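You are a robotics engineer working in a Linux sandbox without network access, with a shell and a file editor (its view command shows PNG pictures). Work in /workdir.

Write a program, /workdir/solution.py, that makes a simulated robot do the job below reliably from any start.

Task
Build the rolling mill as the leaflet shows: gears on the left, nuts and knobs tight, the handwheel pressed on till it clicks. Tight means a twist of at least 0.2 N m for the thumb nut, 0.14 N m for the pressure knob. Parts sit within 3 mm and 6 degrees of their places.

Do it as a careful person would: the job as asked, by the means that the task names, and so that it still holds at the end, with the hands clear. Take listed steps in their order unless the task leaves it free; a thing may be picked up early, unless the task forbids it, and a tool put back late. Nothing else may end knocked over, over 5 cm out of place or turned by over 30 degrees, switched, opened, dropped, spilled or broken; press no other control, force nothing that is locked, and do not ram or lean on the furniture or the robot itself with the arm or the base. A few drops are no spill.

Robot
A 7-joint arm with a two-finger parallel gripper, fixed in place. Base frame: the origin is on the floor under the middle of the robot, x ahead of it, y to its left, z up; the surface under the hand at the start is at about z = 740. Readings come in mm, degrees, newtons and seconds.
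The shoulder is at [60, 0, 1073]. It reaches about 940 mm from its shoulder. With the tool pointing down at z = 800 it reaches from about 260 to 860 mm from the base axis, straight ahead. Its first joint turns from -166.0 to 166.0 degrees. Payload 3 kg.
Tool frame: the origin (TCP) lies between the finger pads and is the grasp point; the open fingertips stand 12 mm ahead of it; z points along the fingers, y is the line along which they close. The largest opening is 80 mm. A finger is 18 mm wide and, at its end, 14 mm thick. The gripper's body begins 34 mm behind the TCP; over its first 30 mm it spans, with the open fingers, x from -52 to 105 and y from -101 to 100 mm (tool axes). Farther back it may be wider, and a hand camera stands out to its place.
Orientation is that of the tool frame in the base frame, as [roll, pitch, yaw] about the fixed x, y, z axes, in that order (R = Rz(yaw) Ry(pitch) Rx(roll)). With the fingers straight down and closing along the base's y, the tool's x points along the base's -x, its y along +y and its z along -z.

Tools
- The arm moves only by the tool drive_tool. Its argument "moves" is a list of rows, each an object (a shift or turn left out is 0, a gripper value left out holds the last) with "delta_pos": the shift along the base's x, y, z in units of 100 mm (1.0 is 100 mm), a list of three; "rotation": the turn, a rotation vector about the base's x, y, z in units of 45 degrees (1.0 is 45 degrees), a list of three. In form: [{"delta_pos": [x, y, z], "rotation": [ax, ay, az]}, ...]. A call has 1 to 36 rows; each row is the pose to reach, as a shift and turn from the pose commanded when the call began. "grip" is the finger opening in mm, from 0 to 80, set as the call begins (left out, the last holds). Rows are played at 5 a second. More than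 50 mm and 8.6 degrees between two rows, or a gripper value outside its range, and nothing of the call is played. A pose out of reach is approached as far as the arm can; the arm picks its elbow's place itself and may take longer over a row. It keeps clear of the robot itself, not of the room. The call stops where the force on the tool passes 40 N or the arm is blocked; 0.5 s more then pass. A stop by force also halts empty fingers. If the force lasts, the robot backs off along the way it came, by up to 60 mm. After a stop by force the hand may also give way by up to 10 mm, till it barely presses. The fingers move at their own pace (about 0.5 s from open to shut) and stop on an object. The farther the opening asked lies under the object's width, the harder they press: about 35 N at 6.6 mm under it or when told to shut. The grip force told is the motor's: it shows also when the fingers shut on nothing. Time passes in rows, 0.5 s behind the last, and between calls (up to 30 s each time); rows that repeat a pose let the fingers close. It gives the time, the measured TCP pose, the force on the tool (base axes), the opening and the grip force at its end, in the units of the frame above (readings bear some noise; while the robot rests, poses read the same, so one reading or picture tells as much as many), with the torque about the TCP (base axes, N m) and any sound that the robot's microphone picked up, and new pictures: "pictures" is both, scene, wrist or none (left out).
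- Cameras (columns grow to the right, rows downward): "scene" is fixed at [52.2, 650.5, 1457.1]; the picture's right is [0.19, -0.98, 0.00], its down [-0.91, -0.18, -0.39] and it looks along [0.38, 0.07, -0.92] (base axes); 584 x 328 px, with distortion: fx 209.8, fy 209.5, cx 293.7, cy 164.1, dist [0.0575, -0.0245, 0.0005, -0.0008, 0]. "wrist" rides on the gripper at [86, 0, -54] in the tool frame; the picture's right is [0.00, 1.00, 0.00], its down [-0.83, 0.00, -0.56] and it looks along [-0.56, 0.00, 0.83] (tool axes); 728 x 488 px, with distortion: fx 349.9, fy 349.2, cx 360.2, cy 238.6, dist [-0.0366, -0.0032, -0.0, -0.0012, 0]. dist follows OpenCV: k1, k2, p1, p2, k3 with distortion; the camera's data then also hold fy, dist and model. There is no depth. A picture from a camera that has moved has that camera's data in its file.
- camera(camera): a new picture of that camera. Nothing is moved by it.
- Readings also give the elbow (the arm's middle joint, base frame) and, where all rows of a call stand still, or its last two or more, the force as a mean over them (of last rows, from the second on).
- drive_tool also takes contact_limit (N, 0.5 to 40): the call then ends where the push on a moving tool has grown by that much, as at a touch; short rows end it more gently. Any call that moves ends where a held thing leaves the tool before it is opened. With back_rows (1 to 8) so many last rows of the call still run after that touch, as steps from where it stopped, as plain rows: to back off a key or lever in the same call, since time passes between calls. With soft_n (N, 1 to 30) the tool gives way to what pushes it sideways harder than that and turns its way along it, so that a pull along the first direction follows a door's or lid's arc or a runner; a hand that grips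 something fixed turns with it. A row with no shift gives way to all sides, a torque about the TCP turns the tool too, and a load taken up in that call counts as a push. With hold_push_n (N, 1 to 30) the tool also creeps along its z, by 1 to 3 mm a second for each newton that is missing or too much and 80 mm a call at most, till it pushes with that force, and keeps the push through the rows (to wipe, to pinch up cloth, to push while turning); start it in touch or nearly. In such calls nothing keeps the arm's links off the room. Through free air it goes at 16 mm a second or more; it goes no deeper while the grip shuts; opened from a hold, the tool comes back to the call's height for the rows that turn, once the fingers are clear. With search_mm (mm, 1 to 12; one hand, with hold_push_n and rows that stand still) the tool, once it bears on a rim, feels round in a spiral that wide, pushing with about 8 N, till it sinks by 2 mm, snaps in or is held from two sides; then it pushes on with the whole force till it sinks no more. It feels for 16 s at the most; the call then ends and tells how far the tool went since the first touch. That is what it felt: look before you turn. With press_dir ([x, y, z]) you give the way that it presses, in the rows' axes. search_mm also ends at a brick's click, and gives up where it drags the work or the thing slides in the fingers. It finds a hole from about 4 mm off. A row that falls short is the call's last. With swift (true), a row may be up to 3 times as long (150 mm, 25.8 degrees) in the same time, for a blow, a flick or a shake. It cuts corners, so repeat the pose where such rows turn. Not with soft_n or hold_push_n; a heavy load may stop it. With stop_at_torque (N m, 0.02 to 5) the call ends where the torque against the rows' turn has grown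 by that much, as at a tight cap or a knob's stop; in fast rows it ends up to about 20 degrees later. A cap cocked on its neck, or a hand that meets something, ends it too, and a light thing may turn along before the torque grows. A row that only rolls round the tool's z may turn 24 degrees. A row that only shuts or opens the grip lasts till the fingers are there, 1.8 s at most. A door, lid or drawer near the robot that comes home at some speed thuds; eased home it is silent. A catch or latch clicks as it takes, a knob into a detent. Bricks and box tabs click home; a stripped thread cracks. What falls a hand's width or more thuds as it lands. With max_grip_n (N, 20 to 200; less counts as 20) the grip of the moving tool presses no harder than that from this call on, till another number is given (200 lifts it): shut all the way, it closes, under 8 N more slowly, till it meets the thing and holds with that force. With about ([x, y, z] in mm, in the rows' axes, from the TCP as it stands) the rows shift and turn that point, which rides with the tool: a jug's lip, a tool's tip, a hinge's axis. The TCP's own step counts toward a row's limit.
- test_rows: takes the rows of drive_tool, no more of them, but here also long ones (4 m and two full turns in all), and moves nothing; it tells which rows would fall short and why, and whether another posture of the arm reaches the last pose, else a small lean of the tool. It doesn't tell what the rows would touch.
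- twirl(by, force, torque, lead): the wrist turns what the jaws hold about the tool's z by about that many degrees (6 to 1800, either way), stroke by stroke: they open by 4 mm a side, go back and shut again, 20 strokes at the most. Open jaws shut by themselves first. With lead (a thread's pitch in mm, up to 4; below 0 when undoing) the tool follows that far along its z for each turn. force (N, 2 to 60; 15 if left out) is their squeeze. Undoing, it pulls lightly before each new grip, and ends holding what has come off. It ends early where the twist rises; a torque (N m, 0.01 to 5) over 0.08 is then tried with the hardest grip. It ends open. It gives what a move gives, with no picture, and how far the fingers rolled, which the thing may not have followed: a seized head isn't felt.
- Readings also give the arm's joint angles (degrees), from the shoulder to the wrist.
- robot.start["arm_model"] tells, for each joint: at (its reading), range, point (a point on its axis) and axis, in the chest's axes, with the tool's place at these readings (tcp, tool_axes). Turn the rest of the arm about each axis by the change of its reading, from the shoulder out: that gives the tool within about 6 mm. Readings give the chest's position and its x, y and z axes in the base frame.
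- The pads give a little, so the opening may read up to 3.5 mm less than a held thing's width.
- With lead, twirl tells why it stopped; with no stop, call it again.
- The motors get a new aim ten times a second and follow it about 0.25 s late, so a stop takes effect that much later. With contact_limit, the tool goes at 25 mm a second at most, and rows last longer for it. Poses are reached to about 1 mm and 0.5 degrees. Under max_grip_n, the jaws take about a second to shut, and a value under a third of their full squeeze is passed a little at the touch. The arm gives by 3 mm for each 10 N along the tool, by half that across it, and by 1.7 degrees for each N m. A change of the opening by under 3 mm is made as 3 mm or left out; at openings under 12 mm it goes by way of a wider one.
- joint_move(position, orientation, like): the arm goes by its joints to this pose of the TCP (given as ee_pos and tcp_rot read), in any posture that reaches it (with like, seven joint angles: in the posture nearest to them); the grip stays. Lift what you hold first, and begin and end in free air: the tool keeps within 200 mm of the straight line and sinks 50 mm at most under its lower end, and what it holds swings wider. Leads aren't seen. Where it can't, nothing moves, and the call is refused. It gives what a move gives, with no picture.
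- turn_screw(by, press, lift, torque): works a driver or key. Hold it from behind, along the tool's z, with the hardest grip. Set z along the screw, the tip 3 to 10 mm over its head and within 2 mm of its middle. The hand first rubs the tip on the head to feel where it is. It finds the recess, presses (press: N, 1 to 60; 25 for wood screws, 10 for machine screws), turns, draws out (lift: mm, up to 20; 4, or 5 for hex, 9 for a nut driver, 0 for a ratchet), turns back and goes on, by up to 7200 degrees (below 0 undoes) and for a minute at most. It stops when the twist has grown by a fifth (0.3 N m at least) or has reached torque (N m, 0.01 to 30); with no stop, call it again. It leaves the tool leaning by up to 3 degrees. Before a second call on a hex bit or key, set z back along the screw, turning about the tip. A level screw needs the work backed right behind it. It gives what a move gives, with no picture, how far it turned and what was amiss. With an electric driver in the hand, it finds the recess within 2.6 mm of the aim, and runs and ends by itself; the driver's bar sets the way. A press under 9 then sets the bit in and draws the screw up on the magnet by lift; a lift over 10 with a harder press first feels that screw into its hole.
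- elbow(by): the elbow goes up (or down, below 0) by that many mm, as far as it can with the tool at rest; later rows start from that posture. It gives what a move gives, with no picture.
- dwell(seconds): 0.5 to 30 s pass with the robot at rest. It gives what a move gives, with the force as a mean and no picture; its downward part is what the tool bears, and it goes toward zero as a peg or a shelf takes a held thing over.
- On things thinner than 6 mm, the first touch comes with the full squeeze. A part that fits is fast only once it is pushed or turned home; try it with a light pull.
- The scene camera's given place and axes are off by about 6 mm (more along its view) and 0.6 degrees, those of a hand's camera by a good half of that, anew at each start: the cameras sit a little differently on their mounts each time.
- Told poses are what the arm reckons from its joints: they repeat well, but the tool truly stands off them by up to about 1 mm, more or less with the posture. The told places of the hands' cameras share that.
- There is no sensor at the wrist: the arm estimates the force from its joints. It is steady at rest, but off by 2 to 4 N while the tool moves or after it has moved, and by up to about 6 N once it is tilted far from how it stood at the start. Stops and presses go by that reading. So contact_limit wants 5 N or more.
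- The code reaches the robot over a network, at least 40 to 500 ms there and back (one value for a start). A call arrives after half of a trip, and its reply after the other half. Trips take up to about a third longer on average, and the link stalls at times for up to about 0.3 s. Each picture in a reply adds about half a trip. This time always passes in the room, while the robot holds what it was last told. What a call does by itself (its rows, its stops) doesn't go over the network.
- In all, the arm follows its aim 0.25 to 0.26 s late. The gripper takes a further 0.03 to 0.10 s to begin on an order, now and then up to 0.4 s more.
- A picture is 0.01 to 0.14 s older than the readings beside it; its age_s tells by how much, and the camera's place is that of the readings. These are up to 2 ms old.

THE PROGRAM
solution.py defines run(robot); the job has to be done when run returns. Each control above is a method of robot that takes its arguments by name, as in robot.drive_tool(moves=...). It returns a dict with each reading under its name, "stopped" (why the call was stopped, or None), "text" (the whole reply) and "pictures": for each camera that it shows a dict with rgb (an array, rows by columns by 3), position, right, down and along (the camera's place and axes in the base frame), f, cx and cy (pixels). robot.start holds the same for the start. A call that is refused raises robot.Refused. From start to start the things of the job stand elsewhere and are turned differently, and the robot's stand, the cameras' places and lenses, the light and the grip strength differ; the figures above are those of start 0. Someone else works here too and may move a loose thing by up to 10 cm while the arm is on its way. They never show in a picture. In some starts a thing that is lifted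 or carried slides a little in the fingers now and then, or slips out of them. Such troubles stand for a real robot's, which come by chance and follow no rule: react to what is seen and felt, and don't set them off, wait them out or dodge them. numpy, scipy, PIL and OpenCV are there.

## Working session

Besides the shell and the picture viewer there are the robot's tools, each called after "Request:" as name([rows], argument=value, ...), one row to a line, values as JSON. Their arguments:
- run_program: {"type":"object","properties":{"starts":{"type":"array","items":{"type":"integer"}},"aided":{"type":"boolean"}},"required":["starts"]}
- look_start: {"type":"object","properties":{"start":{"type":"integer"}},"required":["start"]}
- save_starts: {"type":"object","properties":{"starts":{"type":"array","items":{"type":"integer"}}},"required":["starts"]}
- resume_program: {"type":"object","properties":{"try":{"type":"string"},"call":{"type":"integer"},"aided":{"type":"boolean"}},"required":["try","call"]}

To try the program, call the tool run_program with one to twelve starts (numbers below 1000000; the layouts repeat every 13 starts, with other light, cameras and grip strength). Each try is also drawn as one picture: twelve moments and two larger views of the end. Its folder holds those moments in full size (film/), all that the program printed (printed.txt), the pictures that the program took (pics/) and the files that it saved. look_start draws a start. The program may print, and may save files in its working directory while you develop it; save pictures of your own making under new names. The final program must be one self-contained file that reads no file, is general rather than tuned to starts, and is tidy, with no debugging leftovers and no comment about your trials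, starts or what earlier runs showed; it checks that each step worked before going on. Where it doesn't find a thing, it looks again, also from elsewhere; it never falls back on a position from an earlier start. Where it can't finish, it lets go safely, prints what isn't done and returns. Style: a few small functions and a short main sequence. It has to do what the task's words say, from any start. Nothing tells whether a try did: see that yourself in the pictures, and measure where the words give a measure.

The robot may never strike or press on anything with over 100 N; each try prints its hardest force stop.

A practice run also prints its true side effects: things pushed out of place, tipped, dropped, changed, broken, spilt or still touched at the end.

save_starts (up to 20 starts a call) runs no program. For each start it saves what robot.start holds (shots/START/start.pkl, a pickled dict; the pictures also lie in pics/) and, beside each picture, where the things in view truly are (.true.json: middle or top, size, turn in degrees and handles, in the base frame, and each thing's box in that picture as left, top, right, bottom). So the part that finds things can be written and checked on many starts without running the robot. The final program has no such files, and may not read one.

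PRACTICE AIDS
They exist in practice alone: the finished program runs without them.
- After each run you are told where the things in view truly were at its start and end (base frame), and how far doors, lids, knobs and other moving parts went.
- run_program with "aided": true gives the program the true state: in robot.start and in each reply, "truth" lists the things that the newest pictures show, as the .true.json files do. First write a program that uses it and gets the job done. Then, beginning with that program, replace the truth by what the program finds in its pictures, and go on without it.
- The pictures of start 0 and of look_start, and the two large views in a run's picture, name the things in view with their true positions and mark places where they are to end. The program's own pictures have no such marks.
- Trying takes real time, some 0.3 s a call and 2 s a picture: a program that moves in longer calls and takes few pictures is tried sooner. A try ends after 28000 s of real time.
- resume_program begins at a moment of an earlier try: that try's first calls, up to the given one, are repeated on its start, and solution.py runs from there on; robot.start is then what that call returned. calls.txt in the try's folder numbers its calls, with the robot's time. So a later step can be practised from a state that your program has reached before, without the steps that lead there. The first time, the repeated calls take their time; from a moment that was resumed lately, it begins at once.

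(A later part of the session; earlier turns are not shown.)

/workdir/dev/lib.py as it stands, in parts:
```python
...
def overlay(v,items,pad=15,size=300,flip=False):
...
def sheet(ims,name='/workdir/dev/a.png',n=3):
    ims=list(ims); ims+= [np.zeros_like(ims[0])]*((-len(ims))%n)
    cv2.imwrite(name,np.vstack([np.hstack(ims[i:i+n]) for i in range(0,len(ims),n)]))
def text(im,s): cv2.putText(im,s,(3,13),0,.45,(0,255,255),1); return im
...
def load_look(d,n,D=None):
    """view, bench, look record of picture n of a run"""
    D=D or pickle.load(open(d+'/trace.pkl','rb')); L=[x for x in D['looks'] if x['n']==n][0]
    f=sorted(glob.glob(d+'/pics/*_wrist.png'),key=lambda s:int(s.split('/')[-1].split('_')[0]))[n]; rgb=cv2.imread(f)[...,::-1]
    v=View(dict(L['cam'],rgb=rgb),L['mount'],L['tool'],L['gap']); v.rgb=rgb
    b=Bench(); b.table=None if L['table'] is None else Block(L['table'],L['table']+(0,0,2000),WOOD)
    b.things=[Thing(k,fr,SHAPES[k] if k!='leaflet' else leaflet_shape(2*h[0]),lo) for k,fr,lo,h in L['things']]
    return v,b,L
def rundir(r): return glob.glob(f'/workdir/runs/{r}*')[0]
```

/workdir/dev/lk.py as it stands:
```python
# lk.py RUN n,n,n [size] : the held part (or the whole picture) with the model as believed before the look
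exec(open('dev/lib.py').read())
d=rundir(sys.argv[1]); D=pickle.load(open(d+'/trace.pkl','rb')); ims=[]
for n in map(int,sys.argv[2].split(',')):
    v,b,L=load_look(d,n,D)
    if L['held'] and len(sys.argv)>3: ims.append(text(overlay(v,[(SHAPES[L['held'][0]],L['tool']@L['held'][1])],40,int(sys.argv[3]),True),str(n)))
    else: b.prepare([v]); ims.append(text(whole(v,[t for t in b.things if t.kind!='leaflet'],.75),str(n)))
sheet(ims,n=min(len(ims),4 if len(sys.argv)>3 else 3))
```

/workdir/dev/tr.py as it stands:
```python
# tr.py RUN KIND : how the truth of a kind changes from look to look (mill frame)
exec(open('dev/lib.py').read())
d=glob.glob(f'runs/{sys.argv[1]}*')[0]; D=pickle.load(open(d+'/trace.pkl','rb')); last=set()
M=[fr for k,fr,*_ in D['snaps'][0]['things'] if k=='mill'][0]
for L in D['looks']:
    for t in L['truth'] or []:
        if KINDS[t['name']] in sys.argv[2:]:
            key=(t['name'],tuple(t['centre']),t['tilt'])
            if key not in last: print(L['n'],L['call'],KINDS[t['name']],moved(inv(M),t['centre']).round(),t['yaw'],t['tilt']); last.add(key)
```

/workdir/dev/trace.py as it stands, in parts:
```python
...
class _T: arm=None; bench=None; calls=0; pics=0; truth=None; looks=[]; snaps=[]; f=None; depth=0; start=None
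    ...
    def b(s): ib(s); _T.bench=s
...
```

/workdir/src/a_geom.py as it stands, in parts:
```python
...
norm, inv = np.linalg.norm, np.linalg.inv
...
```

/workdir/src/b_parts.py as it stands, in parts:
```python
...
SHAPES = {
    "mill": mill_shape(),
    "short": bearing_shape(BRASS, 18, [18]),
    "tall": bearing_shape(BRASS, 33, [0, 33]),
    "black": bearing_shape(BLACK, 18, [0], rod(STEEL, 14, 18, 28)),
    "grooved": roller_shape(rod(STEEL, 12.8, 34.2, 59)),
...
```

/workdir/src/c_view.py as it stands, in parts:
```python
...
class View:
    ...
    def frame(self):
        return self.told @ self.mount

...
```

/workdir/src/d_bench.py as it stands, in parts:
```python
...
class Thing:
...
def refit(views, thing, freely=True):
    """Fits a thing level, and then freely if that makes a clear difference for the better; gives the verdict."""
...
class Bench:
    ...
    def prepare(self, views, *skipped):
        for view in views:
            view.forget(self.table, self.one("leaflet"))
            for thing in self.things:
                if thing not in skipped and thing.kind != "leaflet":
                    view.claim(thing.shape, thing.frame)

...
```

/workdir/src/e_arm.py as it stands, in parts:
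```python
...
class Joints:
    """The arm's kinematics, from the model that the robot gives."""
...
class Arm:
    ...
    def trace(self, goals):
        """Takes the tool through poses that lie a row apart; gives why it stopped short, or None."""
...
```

```bash
cd /workdir; cat > dev/tb.sh <<'E'
#!/bin/bash
# tb.sh RUN PATTERN [nth] [before] [after]
f=runs/$1/log.txt; n=$(grep -n "$2" $f | sed -n "${3:-1}p" | cut -d: -f1); sed -n "$((n-${4:-10})),$((n+${5:-3}))p" $f | sed -e 's/^ *//' -e 's/  */ /g' -e 's/\[ /[/g' -e "s/'contact_limit'/cl/" -e "s/'stop_at_torque'/tq/" -e "s/'hold_push_n': 8, 'search_mm'/srch/" -e 's/it sank and bears again, or is held from two sides/SANK/' -e 's/ cpu[0-9.]*$//' | cut -c1-${W:-175}
E
chmod +x dev/tb.sh; dev/tb.sh 031_start38 '! ' 1 14 14; echo; dev/tb.sh 031_start32 '! ' 1 14 22
```

```text
. 185 408s d6 [183.3 -176. 137.3] t2 F [-0.2 -0.7 3. ] g 80.0 q28,-24,-43,174,-31,28,115 
. 186 pic 36
> review tall[211.1 -180. 16.5] r0 err[0.2 0.7 0.5] tilt 0/0
< review tall[210.8 -180.1 16.5] r0 err[-0. 0.6 0.5] tilt 0/0
> update 
< update missing []
< locate tall[210.8 -180.1 16.5] r0 err[-0. 0.6 0.5] tilt 0/0
> plan_move 
< plan_move to [400. -100. 0.]
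> take w25 open 45 skew 0 cost 1
. 187 414s d3 {'grip': 45.0} [183.3 -176. 137.3] t2 F [-0.1 -0.6 3. ] g 44.9 q28,-24,-43,174,-31,28,114 
. 188 418s d19 [209.9 -180.1 63.7] t6 F [-0.4 0.2 0.9] g 44.9 q98,-6,-114,169,-35,17,-5 
. 189 pic 37
. 190 419s d2 [209.9 -180.1 63.8] t6 F [-0.1 0.2 1.6] g 44.9 q98,-6,-114,169,-35,17,-5 row 1: the arm was blocked (arm near the robot's body)
! take stopped in row 1: the arm was blocked (arm near the robot's body); the commanded pose is now the measured one
> recover 
. 191 421s d4 [209.4 -180. 103.5] t6 F [-0.2 -2.5 0.5] g 44.9 q122,16,-120,170,26,26,-46 
< recover
> locate tall
. 192 422s d3 {'grip': 80.0} [209.4 -179.9 103.5] t7 F [-0.1 -2.5 0.5] g 80.0 q122,16,-120,170,26,26,-46 
. 193 426s d9 [210. -179.7 329.8] t6 F [1. -0.4 2.2] g 80.0 q131,54,-144,156,24,78,-55 
. 194 431s j0 [237.9 -185.1 330. ] t2 F [-0.6 -1.2 0.5] g 80.0 q44,-70,-45,156,-44,89,-54 
. 195 434s d8 [238.1 -184.2 137.6] t2 F [-0.2 -0.1 1.4] g 80.0 q38,-36,-67,170,-59,42,-55 
. 196 pic 38
. 197 439s d21 [196.6 -177. 136.9] t1 F [-0.7 0.1 0.8] g 80.0 q24,-23,-41,174,-30,28,71 
. 198 441s d7 [183.5 -175.7 137.3] t2 F [0.3 -1.2 1.9] g 80.0 q26,-23,-41,174,-28,28,113 
. 199 pic 39
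> review tall[210.9 -180.2 16.5] r0 err[0.1 0.5 0.5] tilt 0/0
< review tall[211.1 -180.2 16.5] r0 err[0.2 0.5 0.5] tilt 0/0

< plan_move to [20. -180. 0.]
> take w40 open 60 skew 0 cost 28
. 46 125s d3 {'grip': 60.0} [15.8 96.1 129.7] t2 F [0.4 0.4 -0.9] g 60.0 q112,59,-58,86,54,67,19 
. 47 131s d21 [20.3 119.2 116.9] t1 F [0.9 2.8 -1.4] g 60.0 q99,53,-40,83,38,59,-115 
. 48 134s d12 [23.4 132.7 110. ] t0 F [0. 1.3 -0.3] g 60.0 q88,50,-27,80,25,55,-186 
. 49 135s d3 [22.1 131.6 59.5] t0 F [0.2 1.3 0.2] g 60.0 q88,56,-26,79,28,51,-187 
. 50 pic 21
. 51 136s d2 [22.8 133.3 50.9] t0 F [0.5 1.7 -0.9] g 60.0 q87,57,-25,79,28,51,-187 
. 52 137s d2 [22.8 132.2 49.8] t0 F [0.3 2.7 -0.8] g 60.0 q87,57,-25,79,28,50,-187 
. 53 140s d10 {cl: 9.0} [23.1 132. 14.8] t0 F [-0.4 0.6 -1.5] g 60.0 q87,61,-25,77,30,49,-188 
. 54 141s d3 {'grip': 0.0} [23. 132.3 15. ] t0 F [0. 1.1 -0.3] g 39.6 q87,61,-25,77,29,48,-188 
. 55 143s d5 [22.8 132. 44. ] t0 F [-0.1 0.8 -3.2] g 39.6 q88,57,-26,79,28,50,-187 
< take tcp in part [-10.9 0. 15. ] pivot 0.3 err[-1.6 -0.7 29. ] tilt 0/0
> set_down 
! set_down no free way leads there
> recover 
. 56 145s d4 [23.1 131.8 84.2] t0 F [0.5 1.3 -2.3] g 39.6 q88,53,-26,80,26,52,-186 
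> set_down 
! set_down no free way leads there
! recover there is no place to set the short bearing down
> recover 
. 57 147s d4 [23.3 132.5 124.7] t0 F [0.4 0.7 -2.7] g 39.6 q89,50,-28,81,25,56,-186 
> set_down 
! set_down no free way leads there
! recover there is no place to set the short bearing down
> recover 
. 58 149s d4 [23.1 132.2 164.8] t0 F [0.6 0.8 -3.1] g 39.6 q90,46,-29,81,23,59,-185 
> set_down 
! set_down no free way leads there
! recover there is no place to set the short bearing down
> recover 
. 59 151s d4 [23. 132. 204.6] t0 F [-0.7 2.1 -2.5] g 39.6 q90,43,-30,79,22,63,-184 
> set_down 
. 60 155s d12 [9. -180. 140.] t0 F [1.1 1.1 -1.9] g 39.6 q13,18,69,143,-31,34,-208 
. 61 156s d5 [9. -179.8 34. ] t0 F [0.4 1.3 -2.2] g 39.6 q31,36,46,137,-59,29,-189 
. 62 159s d12 {cl: 7.0} [9.4 -179.9 14.5] t0 F [1. 1.6 -2.2] g 39.6 q33,39,42,136,-63,28,-187 
. 63 160s d2 {cl: 7.0} [9.3 -179.7 13.8] t0 F [0.9 1.2 -0.8] g 39.6 q34,39,42,136,-63,28,-186 
```

View /workdir/runs/031_start38/film.png

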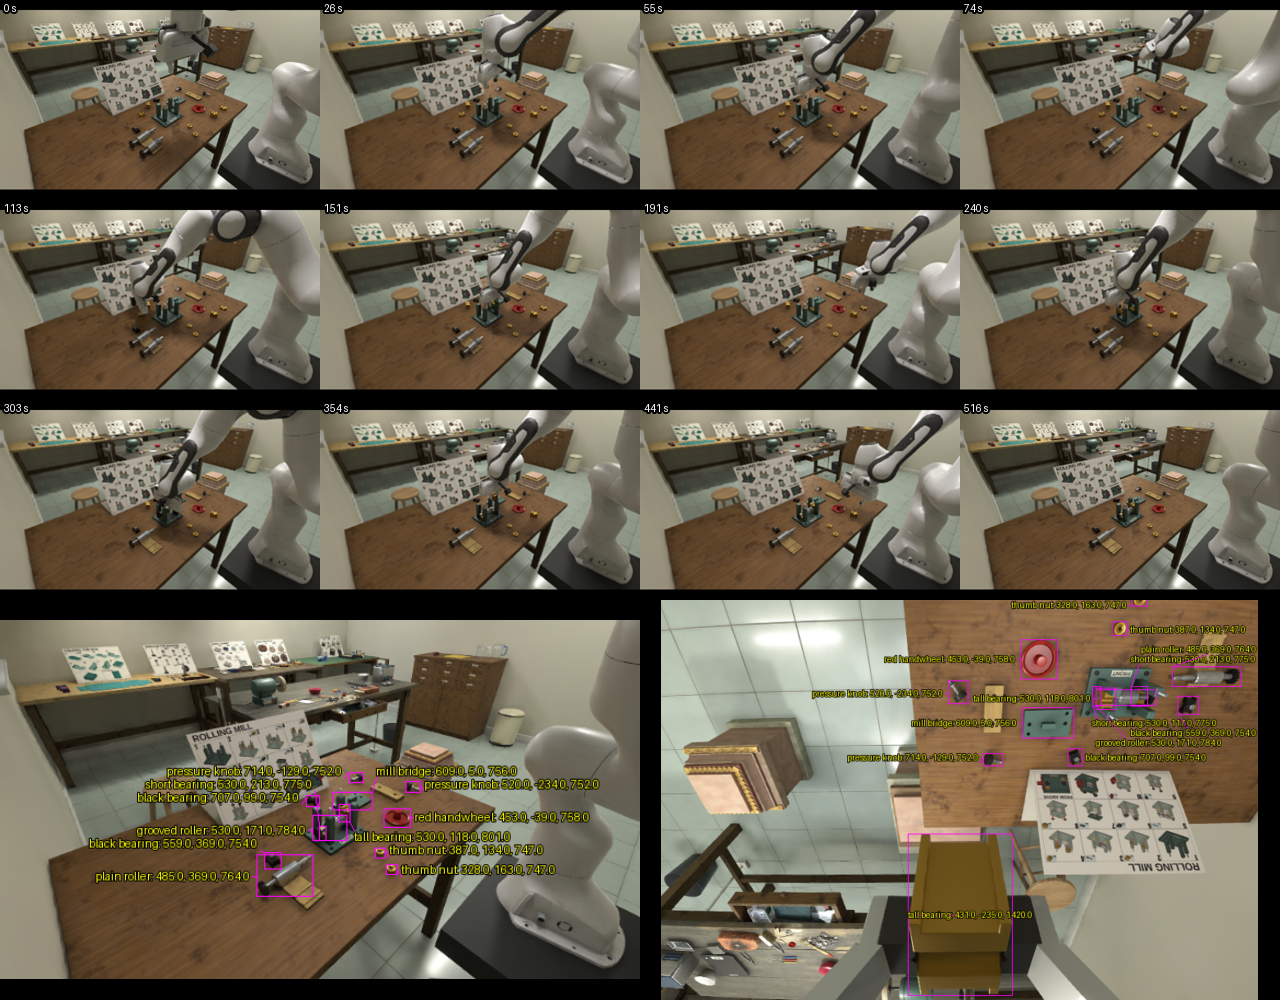

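```bash
cd /workdir; export OMP_NUM_THREADS=1; dev/tb.sh 031_start38 '! ' 1 -15 48 | grep -v "update\|review"; python3 - <<'E'
exec(open('dev/lib.py').read())
for d in sorted(glob.glob('runs/031_*')):
    D=pickle.load(open(d+'/trace.pkl','rb')); J=Joints(D['start']); M=[fr for k,fr,*_ in D['snaps'][0]['things'] if k=='mill'][0]
    r=sorted(norm((fr[:3,3]-J.shoulder)[:2]) for k,fr,*_ in D['snaps'][0]['things'] if k!='leaflet')
    print(d,J.shoulder,'mill',norm((M[:3,3]-J.shoulder)[:2]).round(),np.round(r[:3]),np.round(r[-3:]))
print(J.limits.T, J.points, J.zero)
E
```

```text
runs/031_start32 [  59.9   -0.1 1073.1] mill 619.0 [438. 457. 486.] [789. 808. 813.]
runs/031_start33 [  60.      0.12 1073.1 ] mill 597.0 [340. 377. 428.] [732. 756. 781.]
runs/031_start34 [  60.1    -0.01 1073.  ] mill 546.0 [343. 396. 448.] [705. 718. 744.]
runs/031_start35 [  59.9     0.09 1073.1 ] mill 608.0 [367. 434. 482.] [762. 789. 816.]
runs/031_start36 [  60.2   -0.1 1073. ] mill 583.0 [383. 389. 390.] [750. 794. 807.]
runs/031_start37 [  60.     -0.01 1073.  ] mill 627.0 [405. 435. 475.] [785. 803. 807.]
runs/031_start38 [  60.      0.19 1073.2 ] mill 499.0 [294. 315. 332.] [656. 659. 664.]
runs/031_start39 [  60.2     0.22 1072.9 ] mill 619.0 [363. 407. 457.] [793. 821. 852.]
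[[-164.  -99. -164.    6. -164.  -33. -209.]
 [ 164.   99.  164.  174.  164.  179.  119.]] [[  60.2     0.22 1072.9 ]
 [  60.2     0.22 1072.9 ]
 [   4.72  -49.5  1380.  ]
 [  64.4     4.03 1399.4 ]
 [ 341.9   252.64 1275.3 ]
 [ 341.9   252.64 1275.3 ]
 [ 407.48  311.36 1168.3 ]] [ 41.81 -13.64   0.02 134.19   0.01  59.48  41.79]dev/tb.sh: line 3: n--15: arithmetic syntax error in expression (error token is "15")
```

```bash
cd /workdir; dev/tb.sh 031_start38 '! ' 1 0 60 | tail -44| grep -v "update\|review"; grep -h "^ *\. " runs/031_start3*/log.txt | grep -o "near the robot.*\|blocked.*\|out of reach.*\|falls\? short.*" | cut -c1-70| sort | uniq -c; for s in 32 33 34 35 36 37 38 39; do echo $s $(grep -c " j0 " runs/031_start$s/log.txt); done
```

```text
< locate tall[211.1 -180.2 16.5] r0 err[0.2 0.5 0.5] tilt 0/0
> plan_move 
< plan_move to [400. -100. 0.]
> take w25 open 45 skew 0 cost 1
. 200 447s d3 {'grip': 45.0} [183.4 -175.7 137.3] t2 F [0.2 -1.4 2.1] g 44.9 q26,-23,-41,174,-28,28,113 
. 201 451s d19 [211.5 -180.9 61.8] t6 F [-0.2 -1.8 1.3] g 44.9 q59,5,-63,170,8,13,-37 
. 202 pic 40
. 203 453s d2 [211.4 -180.1 51.2] t6 F [0.1 -1.8 1.7] g 44.9 q48,9,-48,170,21,11,-46 
. 204 454s d2 [210.3 -180.3 51.8] t6 F [0.7 0.6 2. ] g 44.9 q48,8,-48,170,20,11,-45 
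. 205 457s d10 {cl: 9.0} [210.3 -180. 16.5] t6 F [-0.3 -0.1 0.8] g 44.9 q25,18,-19,165,43,5,-62 
. 206 458s d3 {'grip': 0.0} [210.2 -180. 16.5] t6 F [-0.5 -0.4 0.7] g 25.0 q25,18,-19,165,43,5,-62 
. 207 460s d5 [210.7 -180.1 46.9] t6 F [-0.1 -1.6 -1.8] g 25.0 q45,10,-43,169,26,10,-49 
< take tcp in part [0. 0.7 16.5] pivot 5.9 err[0.1 -0.1 30.9] tilt 0/0
> set_down 
. 208 462s d7 [400. -99.3 35.8] t6 F [-0.9 -0.3 1.1] g 25.0 q15,29,-39,142,38,26,-57 
. 209 465s d12 {cl: 7.0} [400. -99. 16.1] t6 F [-1.4 -1.6 1.5] g 25.0 q12,32,-35,140,41,24,-60 
. 210 466s d2 {cl: 6.6} [400. -99. 16.1] t6 F [-1.3 -1.9 1.3] g 25.0 q12,32,-35,140,41,24,-60 
. 211 467s d2 {cl: 6.8} [399.9 -99.1 16.2] t6 F [-1.6 -1.1 0. ] g 25.0 q12,32,-35,140,41,24,-60 row 2: touch; the commanded pose now lies on the row's line, as far along as th
. 212 469s d3 {'grip': 39.0} [400. -99. 16.4] t6 F [-1.2 -0.6 2.5] g 39.0 q12,32,-35,140,41,24,-60 
. 213 470s d4 [399.8 -99.1 46.2] t6 F [0. 0.4 0.4] g 39.0 q16,27,-41,142,36,26,-56 
< set_down
> locate tall
. 214 472s d3 {'grip': 80.0} [399.8 -99.1 46.2] t6 F [-0.1 0.3 0.3] g 79.6 q16,27,-41,142,36,27,-56 
. 215 473s d4 [406.7 -126.6 137. ] t2 F [-1.5 0.4 1.7] g 79.6 q32,2,-66,152,1,30,-47 
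. 216 pic 41
. 217 478s d20 [413.9 -76.5 137.8] t2 F [-1.1 -0.4 0.5] g 79.6 q12,8,-43,145,12,28,-189 
. 218 pic 42
< locate tall[400.5 -99.3 16.5] r0 err[0.6 0.3 0.5] tilt 0/0
> take w25 open 45 skew 0 cost 0
. 219 481s d3 {'grip': 45.0} [413.8 -76.5 137.9] t2 F [0.6 -0.8 0.9] g 44.9 q12,8,-43,146,12,27,-189 
. 220 486s d21 [401.7 -98.8 73.7] t0 F [1.8 -0.3 1.9] g 44.9 q30,27,-54,145,51,28,-75 
. 221 487s d2 [400.3 -98.6 71.5] t0 F [-0.4 -1.7 1.9] g 44.9 q30,28,-54,144,52,29,-68 
. 222 pic 43
. 223 488s d2 [400.7 -100. 60.8] t0 F [0.6 -0.5 2.7] g 44.9 q28,29,-51,144,54,28,-71 
. 224 489s d2 [400. -99.3 61. ] t0 F [-0.4 -1.2 3.5] g 44.9 q28,29,-52,144,54,28,-70 
. 225 492s d10 {cl: 9.0} [399.2 -99.6 26.3] t0 F [-0.5 1.2 0.7] g 44.9 q21,34,-44,141,61,26,-75 
. 226 494s d3 {'grip': 0.0} [399.1 -99.7 26.4] t0 F [-0.5 2.3 1.5] g 25.0 q21,34,-44,141,61,26,-75 
. 227 495s d5 [399.1 -99.7 55.9] t0 F [0. -2.5 -0.6] g 25.0 q27,30,-51,143,55,28,-71 
< take tcp in part [-0. -0.1 26.4] pivot 0.2 err[-0.7 -0. 30. ] tilt 0/0
> insert 
      1 blocked (arm near the robot's body)
32 0
33 0
34 3
35 0
36 4
37 1
38 12
39 0
```

```bash
cd /workdir; dev/tb.sh 031_start38 '! ' 2 8 14;  grep -B2 " j0 " runs/031_start38/log.txt | sed -e 's/^ *//' -e 's/  */ /g' | cut -c1-190 | head -32
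```

```text
. 226 494s d3 {'grip': 0.0} [399.1 -99.7 26.4] t0 F [-0.5 2.3 1.5] g 25.0 q21,34,-44,141,61,26,-75 
. 227 495s d5 [399.1 -99.7 55.9] t0 F [0. -2.5 -0.6] g 25.0 q27,30,-51,143,55,28,-71 
< take tcp in part [-0. -0.1 26.4] pivot 0.2 err[-0.7 -0. 30. ] tilt 0/0
> insert 
> enter 
. 228 497s d6 [399.1 -100.1 200.1] t0 F [-0.4 -1. -1.6] g 25.0 q74,23,-104,146,32,45,-55 
. 229 499s d6 [399.1 -99.5 330. ] t0 F [-0.4 1. 0.8] g 25.0 q84,36,-123,137,32,68,-57 
. 230 499s j0 [399.1 -99.5 330. ] t0 F [-0.4 1. 0.8] g 25.0 q84,36,-123,137,32,68,-57 
! enter it found no way there; nothing moved
! insert it found no way there; nothing moved
> recover 
. 231 501s d4 [400. -99.2 369.8] t0 F [1. -1.4 -0.4] g 25.0 q85,37,-127,133,30,74,-56 
> set_down 
. 232 501s j0 [400. -99.2 369.8] t0 F [1. -1.4 -0.4] g 25.0 q85,37,-127,133,30,74,-56 
! set_down it found no way there; nothing moved
! recover there is no place to set the tall bearing down
> recover 
. 233 502s d4 [399.6 -99.5 409.5] t0 F [1.8 0. -1. ] g 25.0 q85,37,-129,128,28,80,-56 
> set_down 
. 234 502s j0 [399.6 -99.5 409.5] t0 F [1.8 0. -1. ] g 25.0 q85,37,-129,128,28,80,-56 
! set_down it found no way there; nothing moved
! recover there is no place to set the tall bearing down
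> recover 
. 19 pic 8
. 20 41s d5 [-100.5 48.5 330.7] t14 F [-0.1 -0.4 -1.4] g 80.0 q145,-46,-94,98,-48,96,-186 
. 21 49s j0 [-14.9 -0.2 330.1] t0 F [-1.3 -0.4 1. ] g 80.0 q12,-8,9,128,1,60,110 
--
. 192 422s d3 {'grip': 80.0} [ 209.4 -179.9 103.5] t7 F [-0.1 -2.5 0.5] g 80.0 q122,16,-120,170,26,26,-46 
. 193 426s d9 [ 210. -179.7 329.8] t6 F [ 1. -0.4 2.2] g 80.0 q131,54,-144,156,24,78,-55 
. 194 431s j0 [ 237.9 -185.1 330. ] t2 F [-0.6 -1.2 0.5] g 80.0 q44,-70,-45,156,-44,89,-54 
--
. 228 497s d6 [ 399.1 -100.1 200.1] t0 F [-0.4 -1. -1.6] g 25.0 q74,23,-104,146,32,45,-55 
. 229 499s d6 [399.1 -99.5 330. ] t0 F [-0.4 1. 0.8] g 25.0 q84,36,-123,137,32,68,-57 
. 230 499s j0 [399.1 -99.5 330. ] t0 F [-0.4 1. 0.8] g 25.0 q84,36,-123,137,32,68,-57 
--
. 231 501s d4 [400. -99.2 369.8] t0 F [ 1. -1.4 -0.4] g 25.0 q85,37,-127,133,30,74,-56 
> set_down 
. 232 501s j0 [400. -99.2 369.8] t0 F [ 1. -1.4 -0.4] g 25.0 q85,37,-127,133,30,74,-56 
--
. 233 502s d4 [399.6 -99.5 409.5] t0 F [ 1.8 0. -1. ] g 25.0 q85,37,-129,128,28,80,-56 
> set_down 
. 234 502s j0 [399.6 -99.5 409.5] t0 F [ 1.8 0. -1. ] g 25.0 q85,37,-129,128,28,80,-56 
--
. 235 504s d4 [399.9 -99.9 450.1] t0 F [-0.1 -0.2 -2. ] g 25.0 q84,37,-132,122,27,85,-56 
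> set_down 
. 236 504s j0 [399.9 -99.9 450.1] t0 F [-0.1 -0.2 -2. ] g 25.0 q84,37,-132,122,27,85,-56 
--
. 237 506s d4 [399.6 -99.8 490.1] t0 F [ 0.1 0.1 -1.2] g 25.0 q84,36,-133,116,25,90,-55 
> set_down 
. 238 506s j0 [399.6 -99.8 490.1] t0 F [ 0.1 0.1 -1.2] g 25.0 q84,36,-133,116,25,90,-55 
--
. 239 508s d4 [399.4 -99.7 530.4] t0 F [-0.2 -1.5 -0.7] g 25.0 q83,34,-134,110,24,96,-54 
> set_down 
. 240 508s j0 [399.4 -99.7 530.4] t0 F [-0.2 -1.5 -0.7] g 25.0 q83,34,-134,110,24,96,-54 
--
```

```bash
cd /workdir; export OMP_NUM_THREADS=1; grep -v '^ *\. ' runs/031_start32/log.txt | head -8 | cut -c1-150; dev/tb.sh 031_start32 'STEP 5' 1 0 44 | grep -v " d[0-9]"; grep -v '^ *\. ' runs/031_start32/log.txt | grep -A12 "STEP 2" | cut -c1-150
```

```text
> find_mill 
< find_mill [223.6 600.4 740. ] cpu1.7
> true_camera 
< true_camera [221.4 597.7 740. ] -44.87 mount [-1.4 -0.9 -2.4] [-0.41, 0.04, -0.18] cpu2.3
> survey 
< survey missing ['plain'] cpu30.7
> mount short [47.5  0.  26. ] STEP 0 at call 40
 > locate short
> mount plain [0. 0. 77.] STEP 5 at call 321
> locate plain
. 326 pic 56
. 329 pic 57
> review grooved[-238.9 71.2 23.8] r0 err[-233.5 70.6 -20.2] tilt 0/90
< review grooved[-238.6 70.7 23.8] r0 err[-233.2 70. -20.2] tilt 0/90
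> update 
< update missing ['plain']
. 332 pic 58
. 335 pic 59
> review grooved[-238.6 70.7 23.8] r0 err[-233.2 70. -20.2] tilt 0/90
< review grooved[-238.5 71. 23.8] r0 err[-233.1 70.3 -20.2] tilt 0/90
> update 
< update missing ['plain']
. 338 pic 60
. 341 pic 61
> review grooved[-238.5 71. 23.8] r0 err[-233.1 70.3 -20.2] tilt 0/90
< review grooved[-238.5 70.8 23.8] r0 err[-233.1 70.2 -20.2] tilt 0/90
> update 
< update missing ['plain']
. 344 pic 62
. 347 pic 63
> review grooved[-238.5 70.8 23.8] r0 err[-233.1 70.2 -20.2] tilt 0/90
< review grooved[-238.4 70.9 23.8] r0 err[-233. 70.3 -20.2] tilt 0/90
> update 
< update missing ['plain']
> mount grooved [ 0.  0. 44.] STEP 2 at call 146
 > locate grooved
  > review grooved[-247.3   -3.4   23.8] r0 err[-2.2 -1.1 -0.2] tilt 0/90
  < review grooved[-247.    -2.6   23.8] r0 err[-1.9 -0.2 -0.2] tilt 0/90 cpu1.2
  > update 
  < update missing ['plain'] cpu0.4
 < locate grooved[-247.    -2.6   23.8] r0 err[-1.9 -0.2 -0.2] tilt 0/90 cpu2.3
 > take w31.8 open 51.8 skew 0 cost 0
 < take tcp in part [-0.4  0.   4.7] pivot 0.3 err[-0.9 -0.5 28.5] tilt 0/90 cpu0.3
 > insert 
  > enter 
   > check_hold 
   < check_hold tcp in part [-0.4  0.   4.7] pivot 0.3 err[-1.6 -0.5 -0.5] tilt 0/90 p0.86 e0.52 mill refit [1.1 0.3] -0.1 cpu0.1
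```

```bash
cd /workdir; export OMP_NUM_THREADS=1; cat > dev/r1.py <<'E'
exec(open('dev/lib.py').read())
d=rundir(sys.argv[1]); D=pickle.load(open(d+'/trace.pkl','rb')); ns=list(map(int,sys.argv[2].split(',')))
vs=[load_look(d,n,D) for n in ns]; b=vs[0][1]; views=[v[0] for v in vs]
t=min([x for x in b.things if x.kind in('grooved','plain') and x.loose],key=lambda x:norm(x.middle-views[0].eye))
b.prepare(views,t); ims=[]
for k in ('grooved','plain'):
    th=Thing(k,t.frame.copy(),SHAPES[k]); vd=refit(views,th); print(k,vd, th.frame[:3,3])
    ims+=[text(overlay(v,[(th.shape,th.frame)],30,400),k) for v in views]
sheet(ims,n=4)
E
python3 dev/r1.py 031_start32 56,57
```

```text
grooved Verdict(merit=np.float64(7601.036188099689), paint=np.float64(0.8908035753218025), edges=np.float64(0.53347912419672), area=np.float64(6412.25739875939)) [106.09 811.03 763.82]
plain Verdict(merit=np.float64(8376.007217335771), paint=np.float64(0.8926671092506111), edges=np.float64(0.5435847656229644), area=np.float64(6886.383690427784)) [106.06 811.06 763.82]
```

View /workdir/dev/a.png

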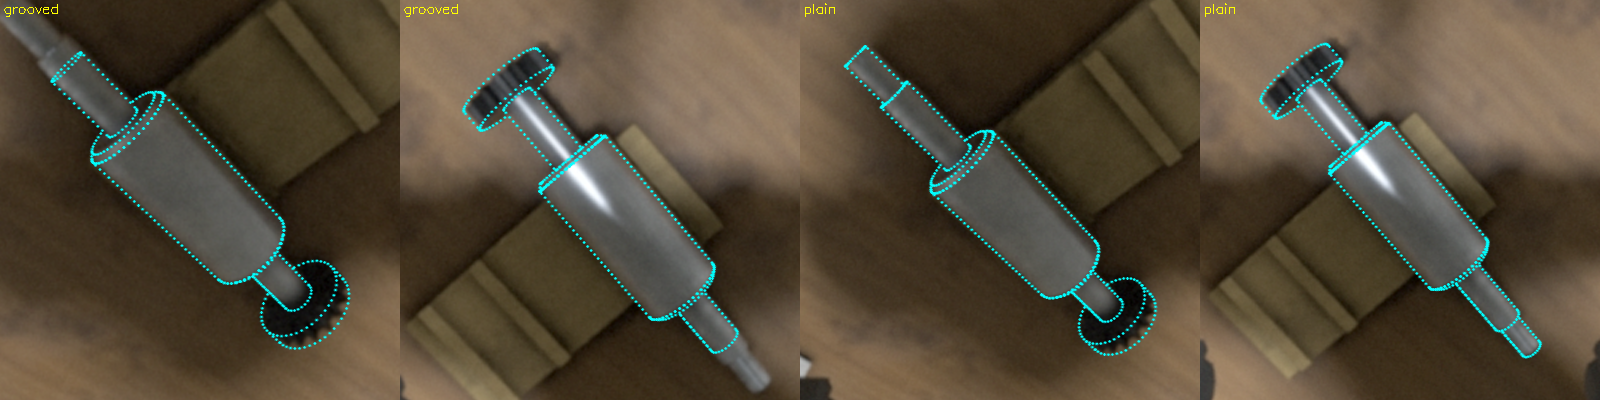

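```bash
cd /workdir; dev/tb.sh 031_start33 'handwheel slipped' 1 12 2; echo; dev/tb.sh 031_start37 'handwheel did not go' 1 13 1;  echo; dev/tb.sh 031_start35 'STEP 13' 1 0 45 | tail -19
```

```text
> insert 
> enter 
. 1008 2105s d5 [136.2 -49.8 169.4] t0 F [-1.2 -0.1 -1.4] g 23.2 q18,10,41,136,-10,37,-39 
. 1009 2110s d21 [129.4 -8.9 170.1] t72 F [-3. 2.6 -2. ] g 23.2 q-0,33,43,124,60,62,9 
. 1010 2112s d6 [126. -0.6 169.9] t90 F [-1.3 1.5 -0.9] g 23.2 q-1,43,41,118,65,73,33 
. 1011 2114s d5 [125.9 0.2 76.6] t90 F [-2.5 3.5 -1.6] g 23.2 q4,56,35,111,61,71,28 
. 1012 pic 114
> check_hold 
< check_hold tcp in part [-0.4 0. 27. ] pivot 0.3 err[-0.6 0.2 0. ] tilt 90/90 p0.96 e0.29 mill refit [-0.5 0.2] -0.6
. 1013 2116s d3 [114. -0.3 76.3] t90 F [-2.8 1.2 -1.8] g 23.2 q4,56,36,112,62,70,28 
. 1014 2117s d2 [113.5 0.2 76.9] t90 F [-1.4 2.7 -2.3] g 23.2 q5,56,36,111,61,70,28 
. 1015 2119s d6 {cl: 9.0} [107.5 0.9 77.3] t90 F [-1.2 1.1 -1.1] g 0.0 q5,56,36,112,62,69,28 row 5: the held thing left the tool
! enter the handwheel slipped out of the fingers
! insert the handwheel slipped out of the fingers
> recover 

. 916 1789s d2 [201.3 -40.1 85.1] t0 F [-0.6 -0.6 0.4] g 23.5 q-8,19,31,140,-24,25,-33 
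. 917 1794s d21 [147. -9.1 85.4] t67 F [-1.3 1.3 -0.8] g 23.5 q-53,67,67,136,40,14,1 
. 918 1796s d8 [126.1 -0.1 84.7] t90 F [-1.1 2.4 -1.2] g 23.5 q-52,78,62,126,51,33,28 
. 919 1797s d2 [126. -0.3 77.5] t90 F [-1.7 1.4 1.3] g 23.5 q-52,79,61,126,51,34,28 
. 920 pic 92
> check_hold 
< check_hold tcp in part [1.7 -0. 35.6] pivot 0.2 err[-9.1 0.4 -1.2] tilt 90/90 p0.92 e0.27 mill refit [-0.4 0.2] -0.6
. 921 1798s d2 [121.8 0.3 78.2] t90 F [-1. 2. 0.8] g 23.5 q-51,78,61,125,50,34,28 
. 922 1800s d2 [122.1 -0.2 78.5] t90 F [-1.1 1.3 -0.5] g 23.5 q-52,79,62,125,51,34,28 
. 923 1801s d6 {cl: 9.0} [113.2 0.1 78.9] t90 F [-0.5 1.7 0.7] g 23.5 q-50,79,62,125,51,33,27 
< enter left [0.2 -0. 12.6]
. 924 1804s d9 {cl: 33.0} [97. 0.5 78.4] t90 F [0. 0.5 -3.2] g 23.5 q-49,80,63,124,52,31,26 
. 925 1806s d5 [129.2 -0.1 79. ] t90 F [-0.1 0.8 0.4] g 23.5 q-52,78,61,126,51,35,28 
! insert the handwheel did not go into its place
> recover 

. 844 1610s d5 [176.3 -46.9 56.7] t0 F [1.4 2.7 -0.4] g 23.2 q9,22,6,138,-7,21,-38 
< take tcp in part [0.2 -0. 26.2] pivot 0.2 err[0.7 0.3 30.3] tilt 0/0
> insert 
> enter 
. 845 1611s d3 [176.2 -47.1 109.7] t0 F [1.4 2.8 1.7] g 23.2 q8,14,8,139,-4,28,-40 
. 846 1616s d21 [136.6 -9.1 110.1] t72 F [1.4 -0.7 1.3] g 23.2 q-19,33,20,124,76,64,-3 
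. 847 1618s d6 [125.2 0.4 110.1] t90 F [-1. -2.6 2.2] g 23.2 q-22,44,21,118,79,79,23 
. 848 1619s d3 [125.7 -0.3 76.8] t90 F [0. 0.6 1.7] g 23.2 q-22,48,20,115,78,78,21 
. 849 pic 88
> check_hold 
< check_hold tcp in part [0.2 -0. 26.2] pivot 0.2 err[0.9 -0.2 -0.5] tilt 90/90 p0.97 e0.33 mill refit [0.1 -0.1] -0.4
. 850 1620s d3 [112.9 -0.3 77. ] t91 F [0.6 -1.4 1.8] g 23.2 q-21,49,21,115,79,78,21 
. 851 1622s d2 [112.4 0.5 78.1] t90 F [0. -2. 1.7] g 23.2 q-21,48,21,115,79,78,21 
. 852 1623s d6 {cl: 9.0} [103.2 0.3 77.4] t90 F [0.2 -2.6 -0.5] g 23.2 q-20,49,22,115,80,76,20 
< enter left [0.1 -0.6 12. ]
. 853 1626s d9 {cl: 33.0} [91.5 0.3 77. ] t90 F [-1.8 -8.7 -0.6] g 23.2 q-19,49,22,115,81,76,20 snap 
. 854 1627s d3 {cl: 26.9} [91.5 0.2 77.1] t90 F [-1.8 -14. 0.1] g 23.2 q-19,49,22,115,81,76,20 
. 855 1628s d3 {cl: 21.6} [91.4 0.4 77.1] t90 F [-4.6 -20.9 2.3] g 23.2 q-19,49,22,115,81,76,20 
. 856 1629s d3 {cl: 14.7} [91.2 0.7 77.2] t90 F [-7.8 -26.1 4.3] g 23.2 q-19,49,22,115,81,76,20 
```

```bash
cd /workdir; for s in 34 36 37 38; do echo == $s; grep -B1 -E "passed|over 40|stop by force|force passed|force on the tool" runs/031_start$s/log.txt | sed -e 's/^ *//' -e 's/  */ /g' | cut -c1-210 | head -9; done; echo; for s in 32 33 39; do grep -B3 "slipped" runs/031_start$s/log.txt | grep -v "^ *!.*\(insert\|enter\)"| sed -e 's/^ *//' -e 's/  */ /g' | cut -c1-170; done
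```

```text
== 34
. 293 587s d20 {'contact_limit': 35.0} [ 46.6 1. 117.8] t0 F [-3.2 -0.4 7.1] g 0.0 q-32,25,44,129,-30,36,34 row 20: touch; the commanded pose now lies on the row's line, as far along as the tool got
. 294 589s d9 {'contact_limit': 29.1} [ 45.3 1.6 117.6] t0 F [0.5 2.2 6.3] g 0.5 q-32,25,44,129,-30,36,34 row 8: the force on the tool passed its limit at 48 N (the readings are from after the stop)
--
> locate bridge
. 337 663s d2 [-48.5 1.3 117.5] t0 F [ 0.9 -0.5 1.2] g 0.0 q-21,29,43,123,-32,39,44 row 2: the force on the tool passed its limit at 40 N (the readings are from after the stop)
--
. 496 955s d3 [-47.2 -26.4 133.3] t0 F [-1.1 -1.2 0.8] g 34.3 q57,19,-33,130,18,35,-152 
. 497 956s d3 {'grip': 0.0} [-47.2 -26.4 133.4] t0 F [-0.7 -1.1 0.3] g 25.9 q57,19,-33,130,18,35,-151 row 1: the force on the tool passed its limit at 40 N (the readings are from after the stop)
== 36
. 168 360s d3 {'contact_limit': 14.8} [-0.8 0.1 47.6] t0 F [-7.6 -4.5 18.2] g 31.4 q67,42,-39,116,44,37,-92 
. 169 362s d3 {'contact_limit': 7.5} [-1.1 0.3 46.3] t0 F [ 0.2 -0.8 -2.3] g 31.4 q66,42,-38,116,44,37,-92 row 3: the force on the tool passed its limit at 40 N (the readings are from after the stop)
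--
. 243 502s d15 {'contact_limit': 35.0} [-47.5 -0.1 88.6] t0 F [-10.4 -6.9 31.3] g 0.0 q29,31,2,114,-1,35,32 
. 244 503s d9 {'contact_limit': 6.3} [-47.9 0.7 88.7] t1 F [-0.9 -0.4 5.7] g 0.0 q29,31,2,114,-1,36,32 row 3: the force on the tool passed its limit at 42 N (the readings are from after the stop)
--
. 367 726s d15 {'contact_limit': 35.0} [-49.2 -0.2 116.8] t0 F [-11.8 -3.9 36.5] g 0.0 q28,28,3,115,-2,38,33 
. 368 727s d7 {'contact_limit': 11.6} [-48.8 0.9 116.8] t0 F [-4.2 -1.9 6.8] g 0.0 q28,27,3,115,-2,38,33 row 2: the force on the tool passed its limit at 43 N (the readings are from after the stop)
== 37
. 65 153s d20 {'contact_limit': 37.0} [47.2 0.3 87.5] t0 F [-7.6 -6.7 24.4] g 24.8 q58,31,-19,116,17,35,26 
. 66 154s d7 {'contact_limit': 12.7} [47.4 -0. 87.7] t0 F [-4.3 -2.5 5.2] g 24.8 q58,31,-19,117,17,35,26 row 4: the force on the tool passed its limit at 43 N (the readings are from after the stop)
--
. 377 774s d21 {'contact_limit': 35.0} [ 47. -0. 117.6] t0 F [-11. -7.5 31.4] g 0.0 q35,26,3,117,-2,37,39 
. 378 776s d9 {'contact_limit': 5.0} [ 46.1 0.5 117.7] t0 F [-1. -0.6 3.8] g 0.0 q35,26,3,117,-2,37,39 row 3: the force on the tool passed its limit at 44 N (the readings are from after the stop)
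== 38
. 63 148s d19 {'contact_limit': 37.0} [46.9 -0.6 86.9] t0 F [-9.7 -2.8 26.6] g 25.0 q28,17,-13,140,9,24,8 
. 64 149s d7 {'contact_limit': 11.6} [47. -0.4 86.8] t0 F [-3.6 -1.5 4.5] g 25.0 q28,17,-13,140,9,23,8 row 4: the force on the tool passed its limit at 46 N (the readings are from after the stop)

. 234 496s d2 {'contact_limit': 5.7} [-67.1 158.8 32.2] t1 F [-0.1 0.2 1.7] g 31.2 q60,74,29,49,-32,62,-50 
. 235 497s d3 {'grip': 0.0} [-67.1 158.3 32.3] t1 F [ 0.5 -0.6 4. ] g 25.0 q60,75,29,47,-32,63,-51 
. 236 499s d5 [-67.1 157.9 59.9] t0 F [ 0.8 1.3 -1. ] g 0.0 q59,72,30,50,-31,65,-51 row 5: the held thing left the tool
! take the tall bearing slipped out of the fingers
> enter 
. 611 1294s d6 [ -76.8 -169.7 170.8] t0 F [-0.2 2.8 -2.2] g 25.2 q121,7,-33,138,6,37,-52 
. 612 1298s d18 [-57.9 -59.8 169.8] t0 F [-1.2 0.3 0.2] g 0.0 q101,18,-23,122,10,42,-156 thud row 14: the held thing left the tool
--
. 1013 2116s d3 [114. -0.3 76.3] t90 F [-2.8 1.2 -1.8] g 23.2 q4,56,36,112,62,70,28 
. 1014 2117s d2 [113.5 0.2 76.9] t90 F [-1.4 2.7 -2.3] g 23.2 q5,56,36,111,61,70,28 
. 1015 2119s d6 {'contact_limit': 9.0} [107.5 0.9 77.3] t90 F [-1.2 1.1 -1.1] g 0.0 q5,56,36,112,62,69,28 row 5: the held thing left the tool
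> insert 
> enter 
. 211 451s d6 [-146.4 -75.6 200.2] t0 F [-1.4 1.2 0.7] g 0.0 q82,25,8,104,-4,51,-126 thud row 6: the held thing left the tool
--
> insert 
> enter 
. 369 763s d6 [-286.4 -135.7 168.5] t0 F [-1.3 0.5 -1.8] g 0.0 q91,40,13,84,-10,56,47 thud row 6: the held thing left the tool
```

```bash
cd /workdir; export OMP_NUM_THREADS=1; dev/tb.sh 031_start37 'push_home the short' 1 12 62 | grep "cl:\|high"; python3 dev/tr.py 031_start37 short; for s in 32 33 34 35 36 38 39; do grep -A16 "> push_home" runs/031_start$s/log.txt | grep "t[34][05] .*contact\|contact.* t[34][05] " | sed -e 's/^ *//' -e 's/  */ /g' -e "s/'contact_limit'/cl/"| cut -c1-100 | sed "s/^/$s /"; done; python3 dev/lk.py 031_start37 92,96 500
```

```text
. 118 271s d31 {cl: 35.0} [-52.5 -30.6 79.1] t45 F [-0.5 -1.5 5.1] g 39.8 q56,61,-2,62,-23,95,-29 row 21: touch; the commanded pose now lies on the row's line, as far along as
. 119 274s d20 {cl: 32.2} [-53.7 -29.7 78.2] t45 F [-2.8 -0.8 8.3] g 39.8 q57,61,-3,62,-24,95,-28 row 9: touch; the commanded pose now lies on the row's line, as far along as 
< feel_top high 20.7
. 127 286s d24 {cl: 35.0} [-51.7 -30.3 77.9] t45 F [-1.4 -3. 5.1] g 39.8 q56,61,-2,62,-24,96,-28 row 14: touch; the commanded pose now lies on the row's line, as far along as 
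. 128 289s d19 {cl: 31.6} [-53.3 -29.8 77.3] t46 F [-2.2 -1.8 7.1] g 39.8 q56,61,-2,61,-24,96,-27 row 9: touch; the commanded pose now lies on the row's line, as far along as 
< feel_top high 19.8
. 136 302s d24 {cl: 35.0} [-51.2 -30.8 77.2] t45 F [-1.5 -3.6 5.6] g 39.8 q56,61,-1,62,-24,96,-28 row 14: touch; the commanded pose now lies on the row's line, as far along as
. 137 304s d18 {cl: 30.5} [-51.9 -30. 76.9] t46 F [-1.5 -2.6 7.2] g 39.8 q56,62,-1,61,-24,96,-28 row 9: touch; the commanded pose now lies on the row's line, as far along as t
< feel_top high 18.2
. 145 317s d23 {cl: 35.0} [-51.2 -30.2 77. ] t45 F [-1. -2.9 6.7] g 39.8 q55,61,-1,62,-24,95,-28 row 14: touch; the commanded pose now lies on the row's line, as far along as 
. 146 320s d18 {cl: 30.2} [-52.7 -29.2 76.2] t45 F [-1.6 -3. 8.5] g 39.8 q56,61,-1,62,-25,95,-26 row 8: touch; the commanded pose now lies on the row's line, as far along as t
< feel_top high 18.4
. 152 330s d23 {cl: 35.0} [-51.9 -30.3 76.7] t45 F [-1.7 -2.1 7.5] g 39.8 q55,61,-0,61,-25,96,-28 row 14: touch; the commanded pose now lies on the row's line, as far along as
. 153 333s d18 {cl: 29.0} [-53.1 -29.6 76. ] t46 F [-1.1 -1.8 6.9] g 39.8 q56,62,-1,61,-25,96,-26 row 8: touch; the commanded pose now lies on the row's line, as far along as 
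< feel_top high 18.2
1 4 short [   8. -181.    9.] -80.0 0
1 4 short [ 128. -143.    9.] -124.0 0
22 59 short [ 47.   0. 130.] -90.0 0
23 84 short [48.  0. 35.] -90.0 1
26 100 short [-48.   0. 130.] 90.0 0
27 168 short [-47.   0.  36.] 90.0 2
31 196 short [48.  0. 35.] -90.0 0
45 317 short [-47.   0.  35.] 90.0 0
32 . 99 234s d35 {cl: 35.0} [ 50.4 -28.8 58. ] t45 F [-2.7 -1.2 26.9] g 39.6 q26,39,40,124,60,22,45 
32 . 100 236s d3 {cl: 35.0} [ 50.4 -28.6 57.6] t45 F [-2.7 -2.7 37.2] g 39.6 q26,40,41,124,61,22,44 
32 . 144 329s d32 {cl: 35.0} [-51.7 -28.7 58.2] t45 F [ 0.8 -6.9 31.8] g 39.4 q75,57,21,76,-47,91,-24 
33 . 117 280s d32 {cl: 35.0} [-51.8 -28.3 54.9] t45 F [ 3. -0.4 27.3] g 40.2 q111,54,-31,91,-10,71,-43 
33 . 118 281s d7 {cl: 8.8} [-52.1 -28.1 54.2] t45 F [ 0.2 -5.3 6.1] g 39.5 q111,54,-31,91,-10,71,-42 ro
34 . 77 170s d35 {cl: 35.0} [ 50.4 -27.3 55.3] t45 F [ 1.2 -2.8 21.1] g 40.3 q-7,28,10,130,68,44,32 
34 . 78 172s d3 {cl: 35.0} [ 50.3 -27.3 54.6] t45 F [-0.1 -3.8 27.1] g 40.1 q-8,28,11,130,69,44,31 
34 . 79 173s d7 {cl: 6.4} [ 50.4 -27.1 54.3] t45 F [-1.3 -3.2 0.5] g 39.6 q-8,28,11,130,69,44,30 row 3:
34 . 121 261s d32 {cl: 35.0} [-51.6 -28.7 83.5] t45 F [-0.8 -1.7 3.2] g 40.1 q33,35,2,109,-40,71,-28 ro
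34 . 122 266s d22 {cl: 33.3} [-52.5 -26.9 53.9] t45 F [-4.4 -5. 29.2] g 39.6 q34,39,1,108,-41,68,-25 
35 . 78 169s d35 {cl: 35.0} [ 48.8 -30.1 58.1] t45 F [-2.7 1. 30.1] g 39.6 q71,46,-53,125,105,70,37 
35 . 79 170s d3 {cl: 35.0} [ 50. -27.2 54.6] t45 F [ 3.6 0.4 30.7] g 40.7 q70,46,-52,125,105,70,37 
35 . 80 172s d7 {cl: 5.0} [ 50.1 -27. 54.3] t45 F [0.7 0.4 2.6] g 40.0 q70,46,-52,125,106,70,36 row 2: 
35 . 123 263s d32 {cl: 35.0} [-52.7 -27.8 73.2] t45 F [2.5 3. 1.1] g 40.0 q86,72,-58,82,20,81,-58 row 2
35 . 124 267s d16 {cl: 33.3} [-53.3 -27. 54.6] t45 F [-1.1 -2.2 23.2] g 39.9 q86,73,-57,81,21,79,-56 
35 . 125 268s d7 {cl: 11.2} [-53.7 -26.4 53.4] t45 F [-3. 0.4 3.8] g 39.3 q86,73,-57,81,20,79,-55 row 5
36 . 98 222s d35 {cl: 35.0} [ 50. -27.6 55.1] t45 F [ 3.3 1. 20.4] g 40.3 q65,45,-53,127,101,72,33 
36 . 140 308s d30 {cl: 35.0} [-52.1 -27.4 54.5] t45 F [ 4.2 2.1 26.5] g 40.6 q84,64,-52,93,13,71,-56 
36 . 141 309s d7 {cl: 9.7} [-52.2 -26.9 53.8] t45 F [-1.2 0.7 1.5] g 39.8 q84,64,-52,93,12,70,-56 row 4
38 . 73 170s d35 {cl: 35.0} [ 50.7 -28. 55.5] t45 F [ 4.9 1.3 19.5] g 40.6 q20,24,-17,138,81,52,23 
38 . 74 171s d3 {cl: 35.0} [ 50.7 -27.5 54.1] t45 F [ 2. 0. 25.9] g 40.2 q20,24,-16,138,81,52,23 
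38 . 112 254s d32 {cl: 35.0} [-51.5 -27.8 54.1] t45 F [ 4.8 -3.5 32.9] g 40.6 q61,36,-24,118,-24,59,-33
39 . 123 273s d35 {cl: 35.0} [ 49.9 -28.1 55. ] t45 F [ 0.5 0. 18.1] g 40.5 q93,36,-30,122,94,56,35 
39 . 124 274s d3 {cl: 35.0} [ 50. -28.2 54.2] t45 F [-1. -2.5 26.5] g 40.2 q93,36,-30,122,95,56,35 
39 . 163 363s d32 {cl: 35.0} [-51.9 -27.8 54.6] t45 F [-0.4 6.6 21.3] g 40.4 q105,56,-21,79,-15,78,-39 
39 . 164 365s d7 {cl: 13.2} [-52.3 -27.3 53.7] t45 F [-2.8 2.7 0. ] g 39.9 q105,56,-21,79,-16,78,-38 ro
```

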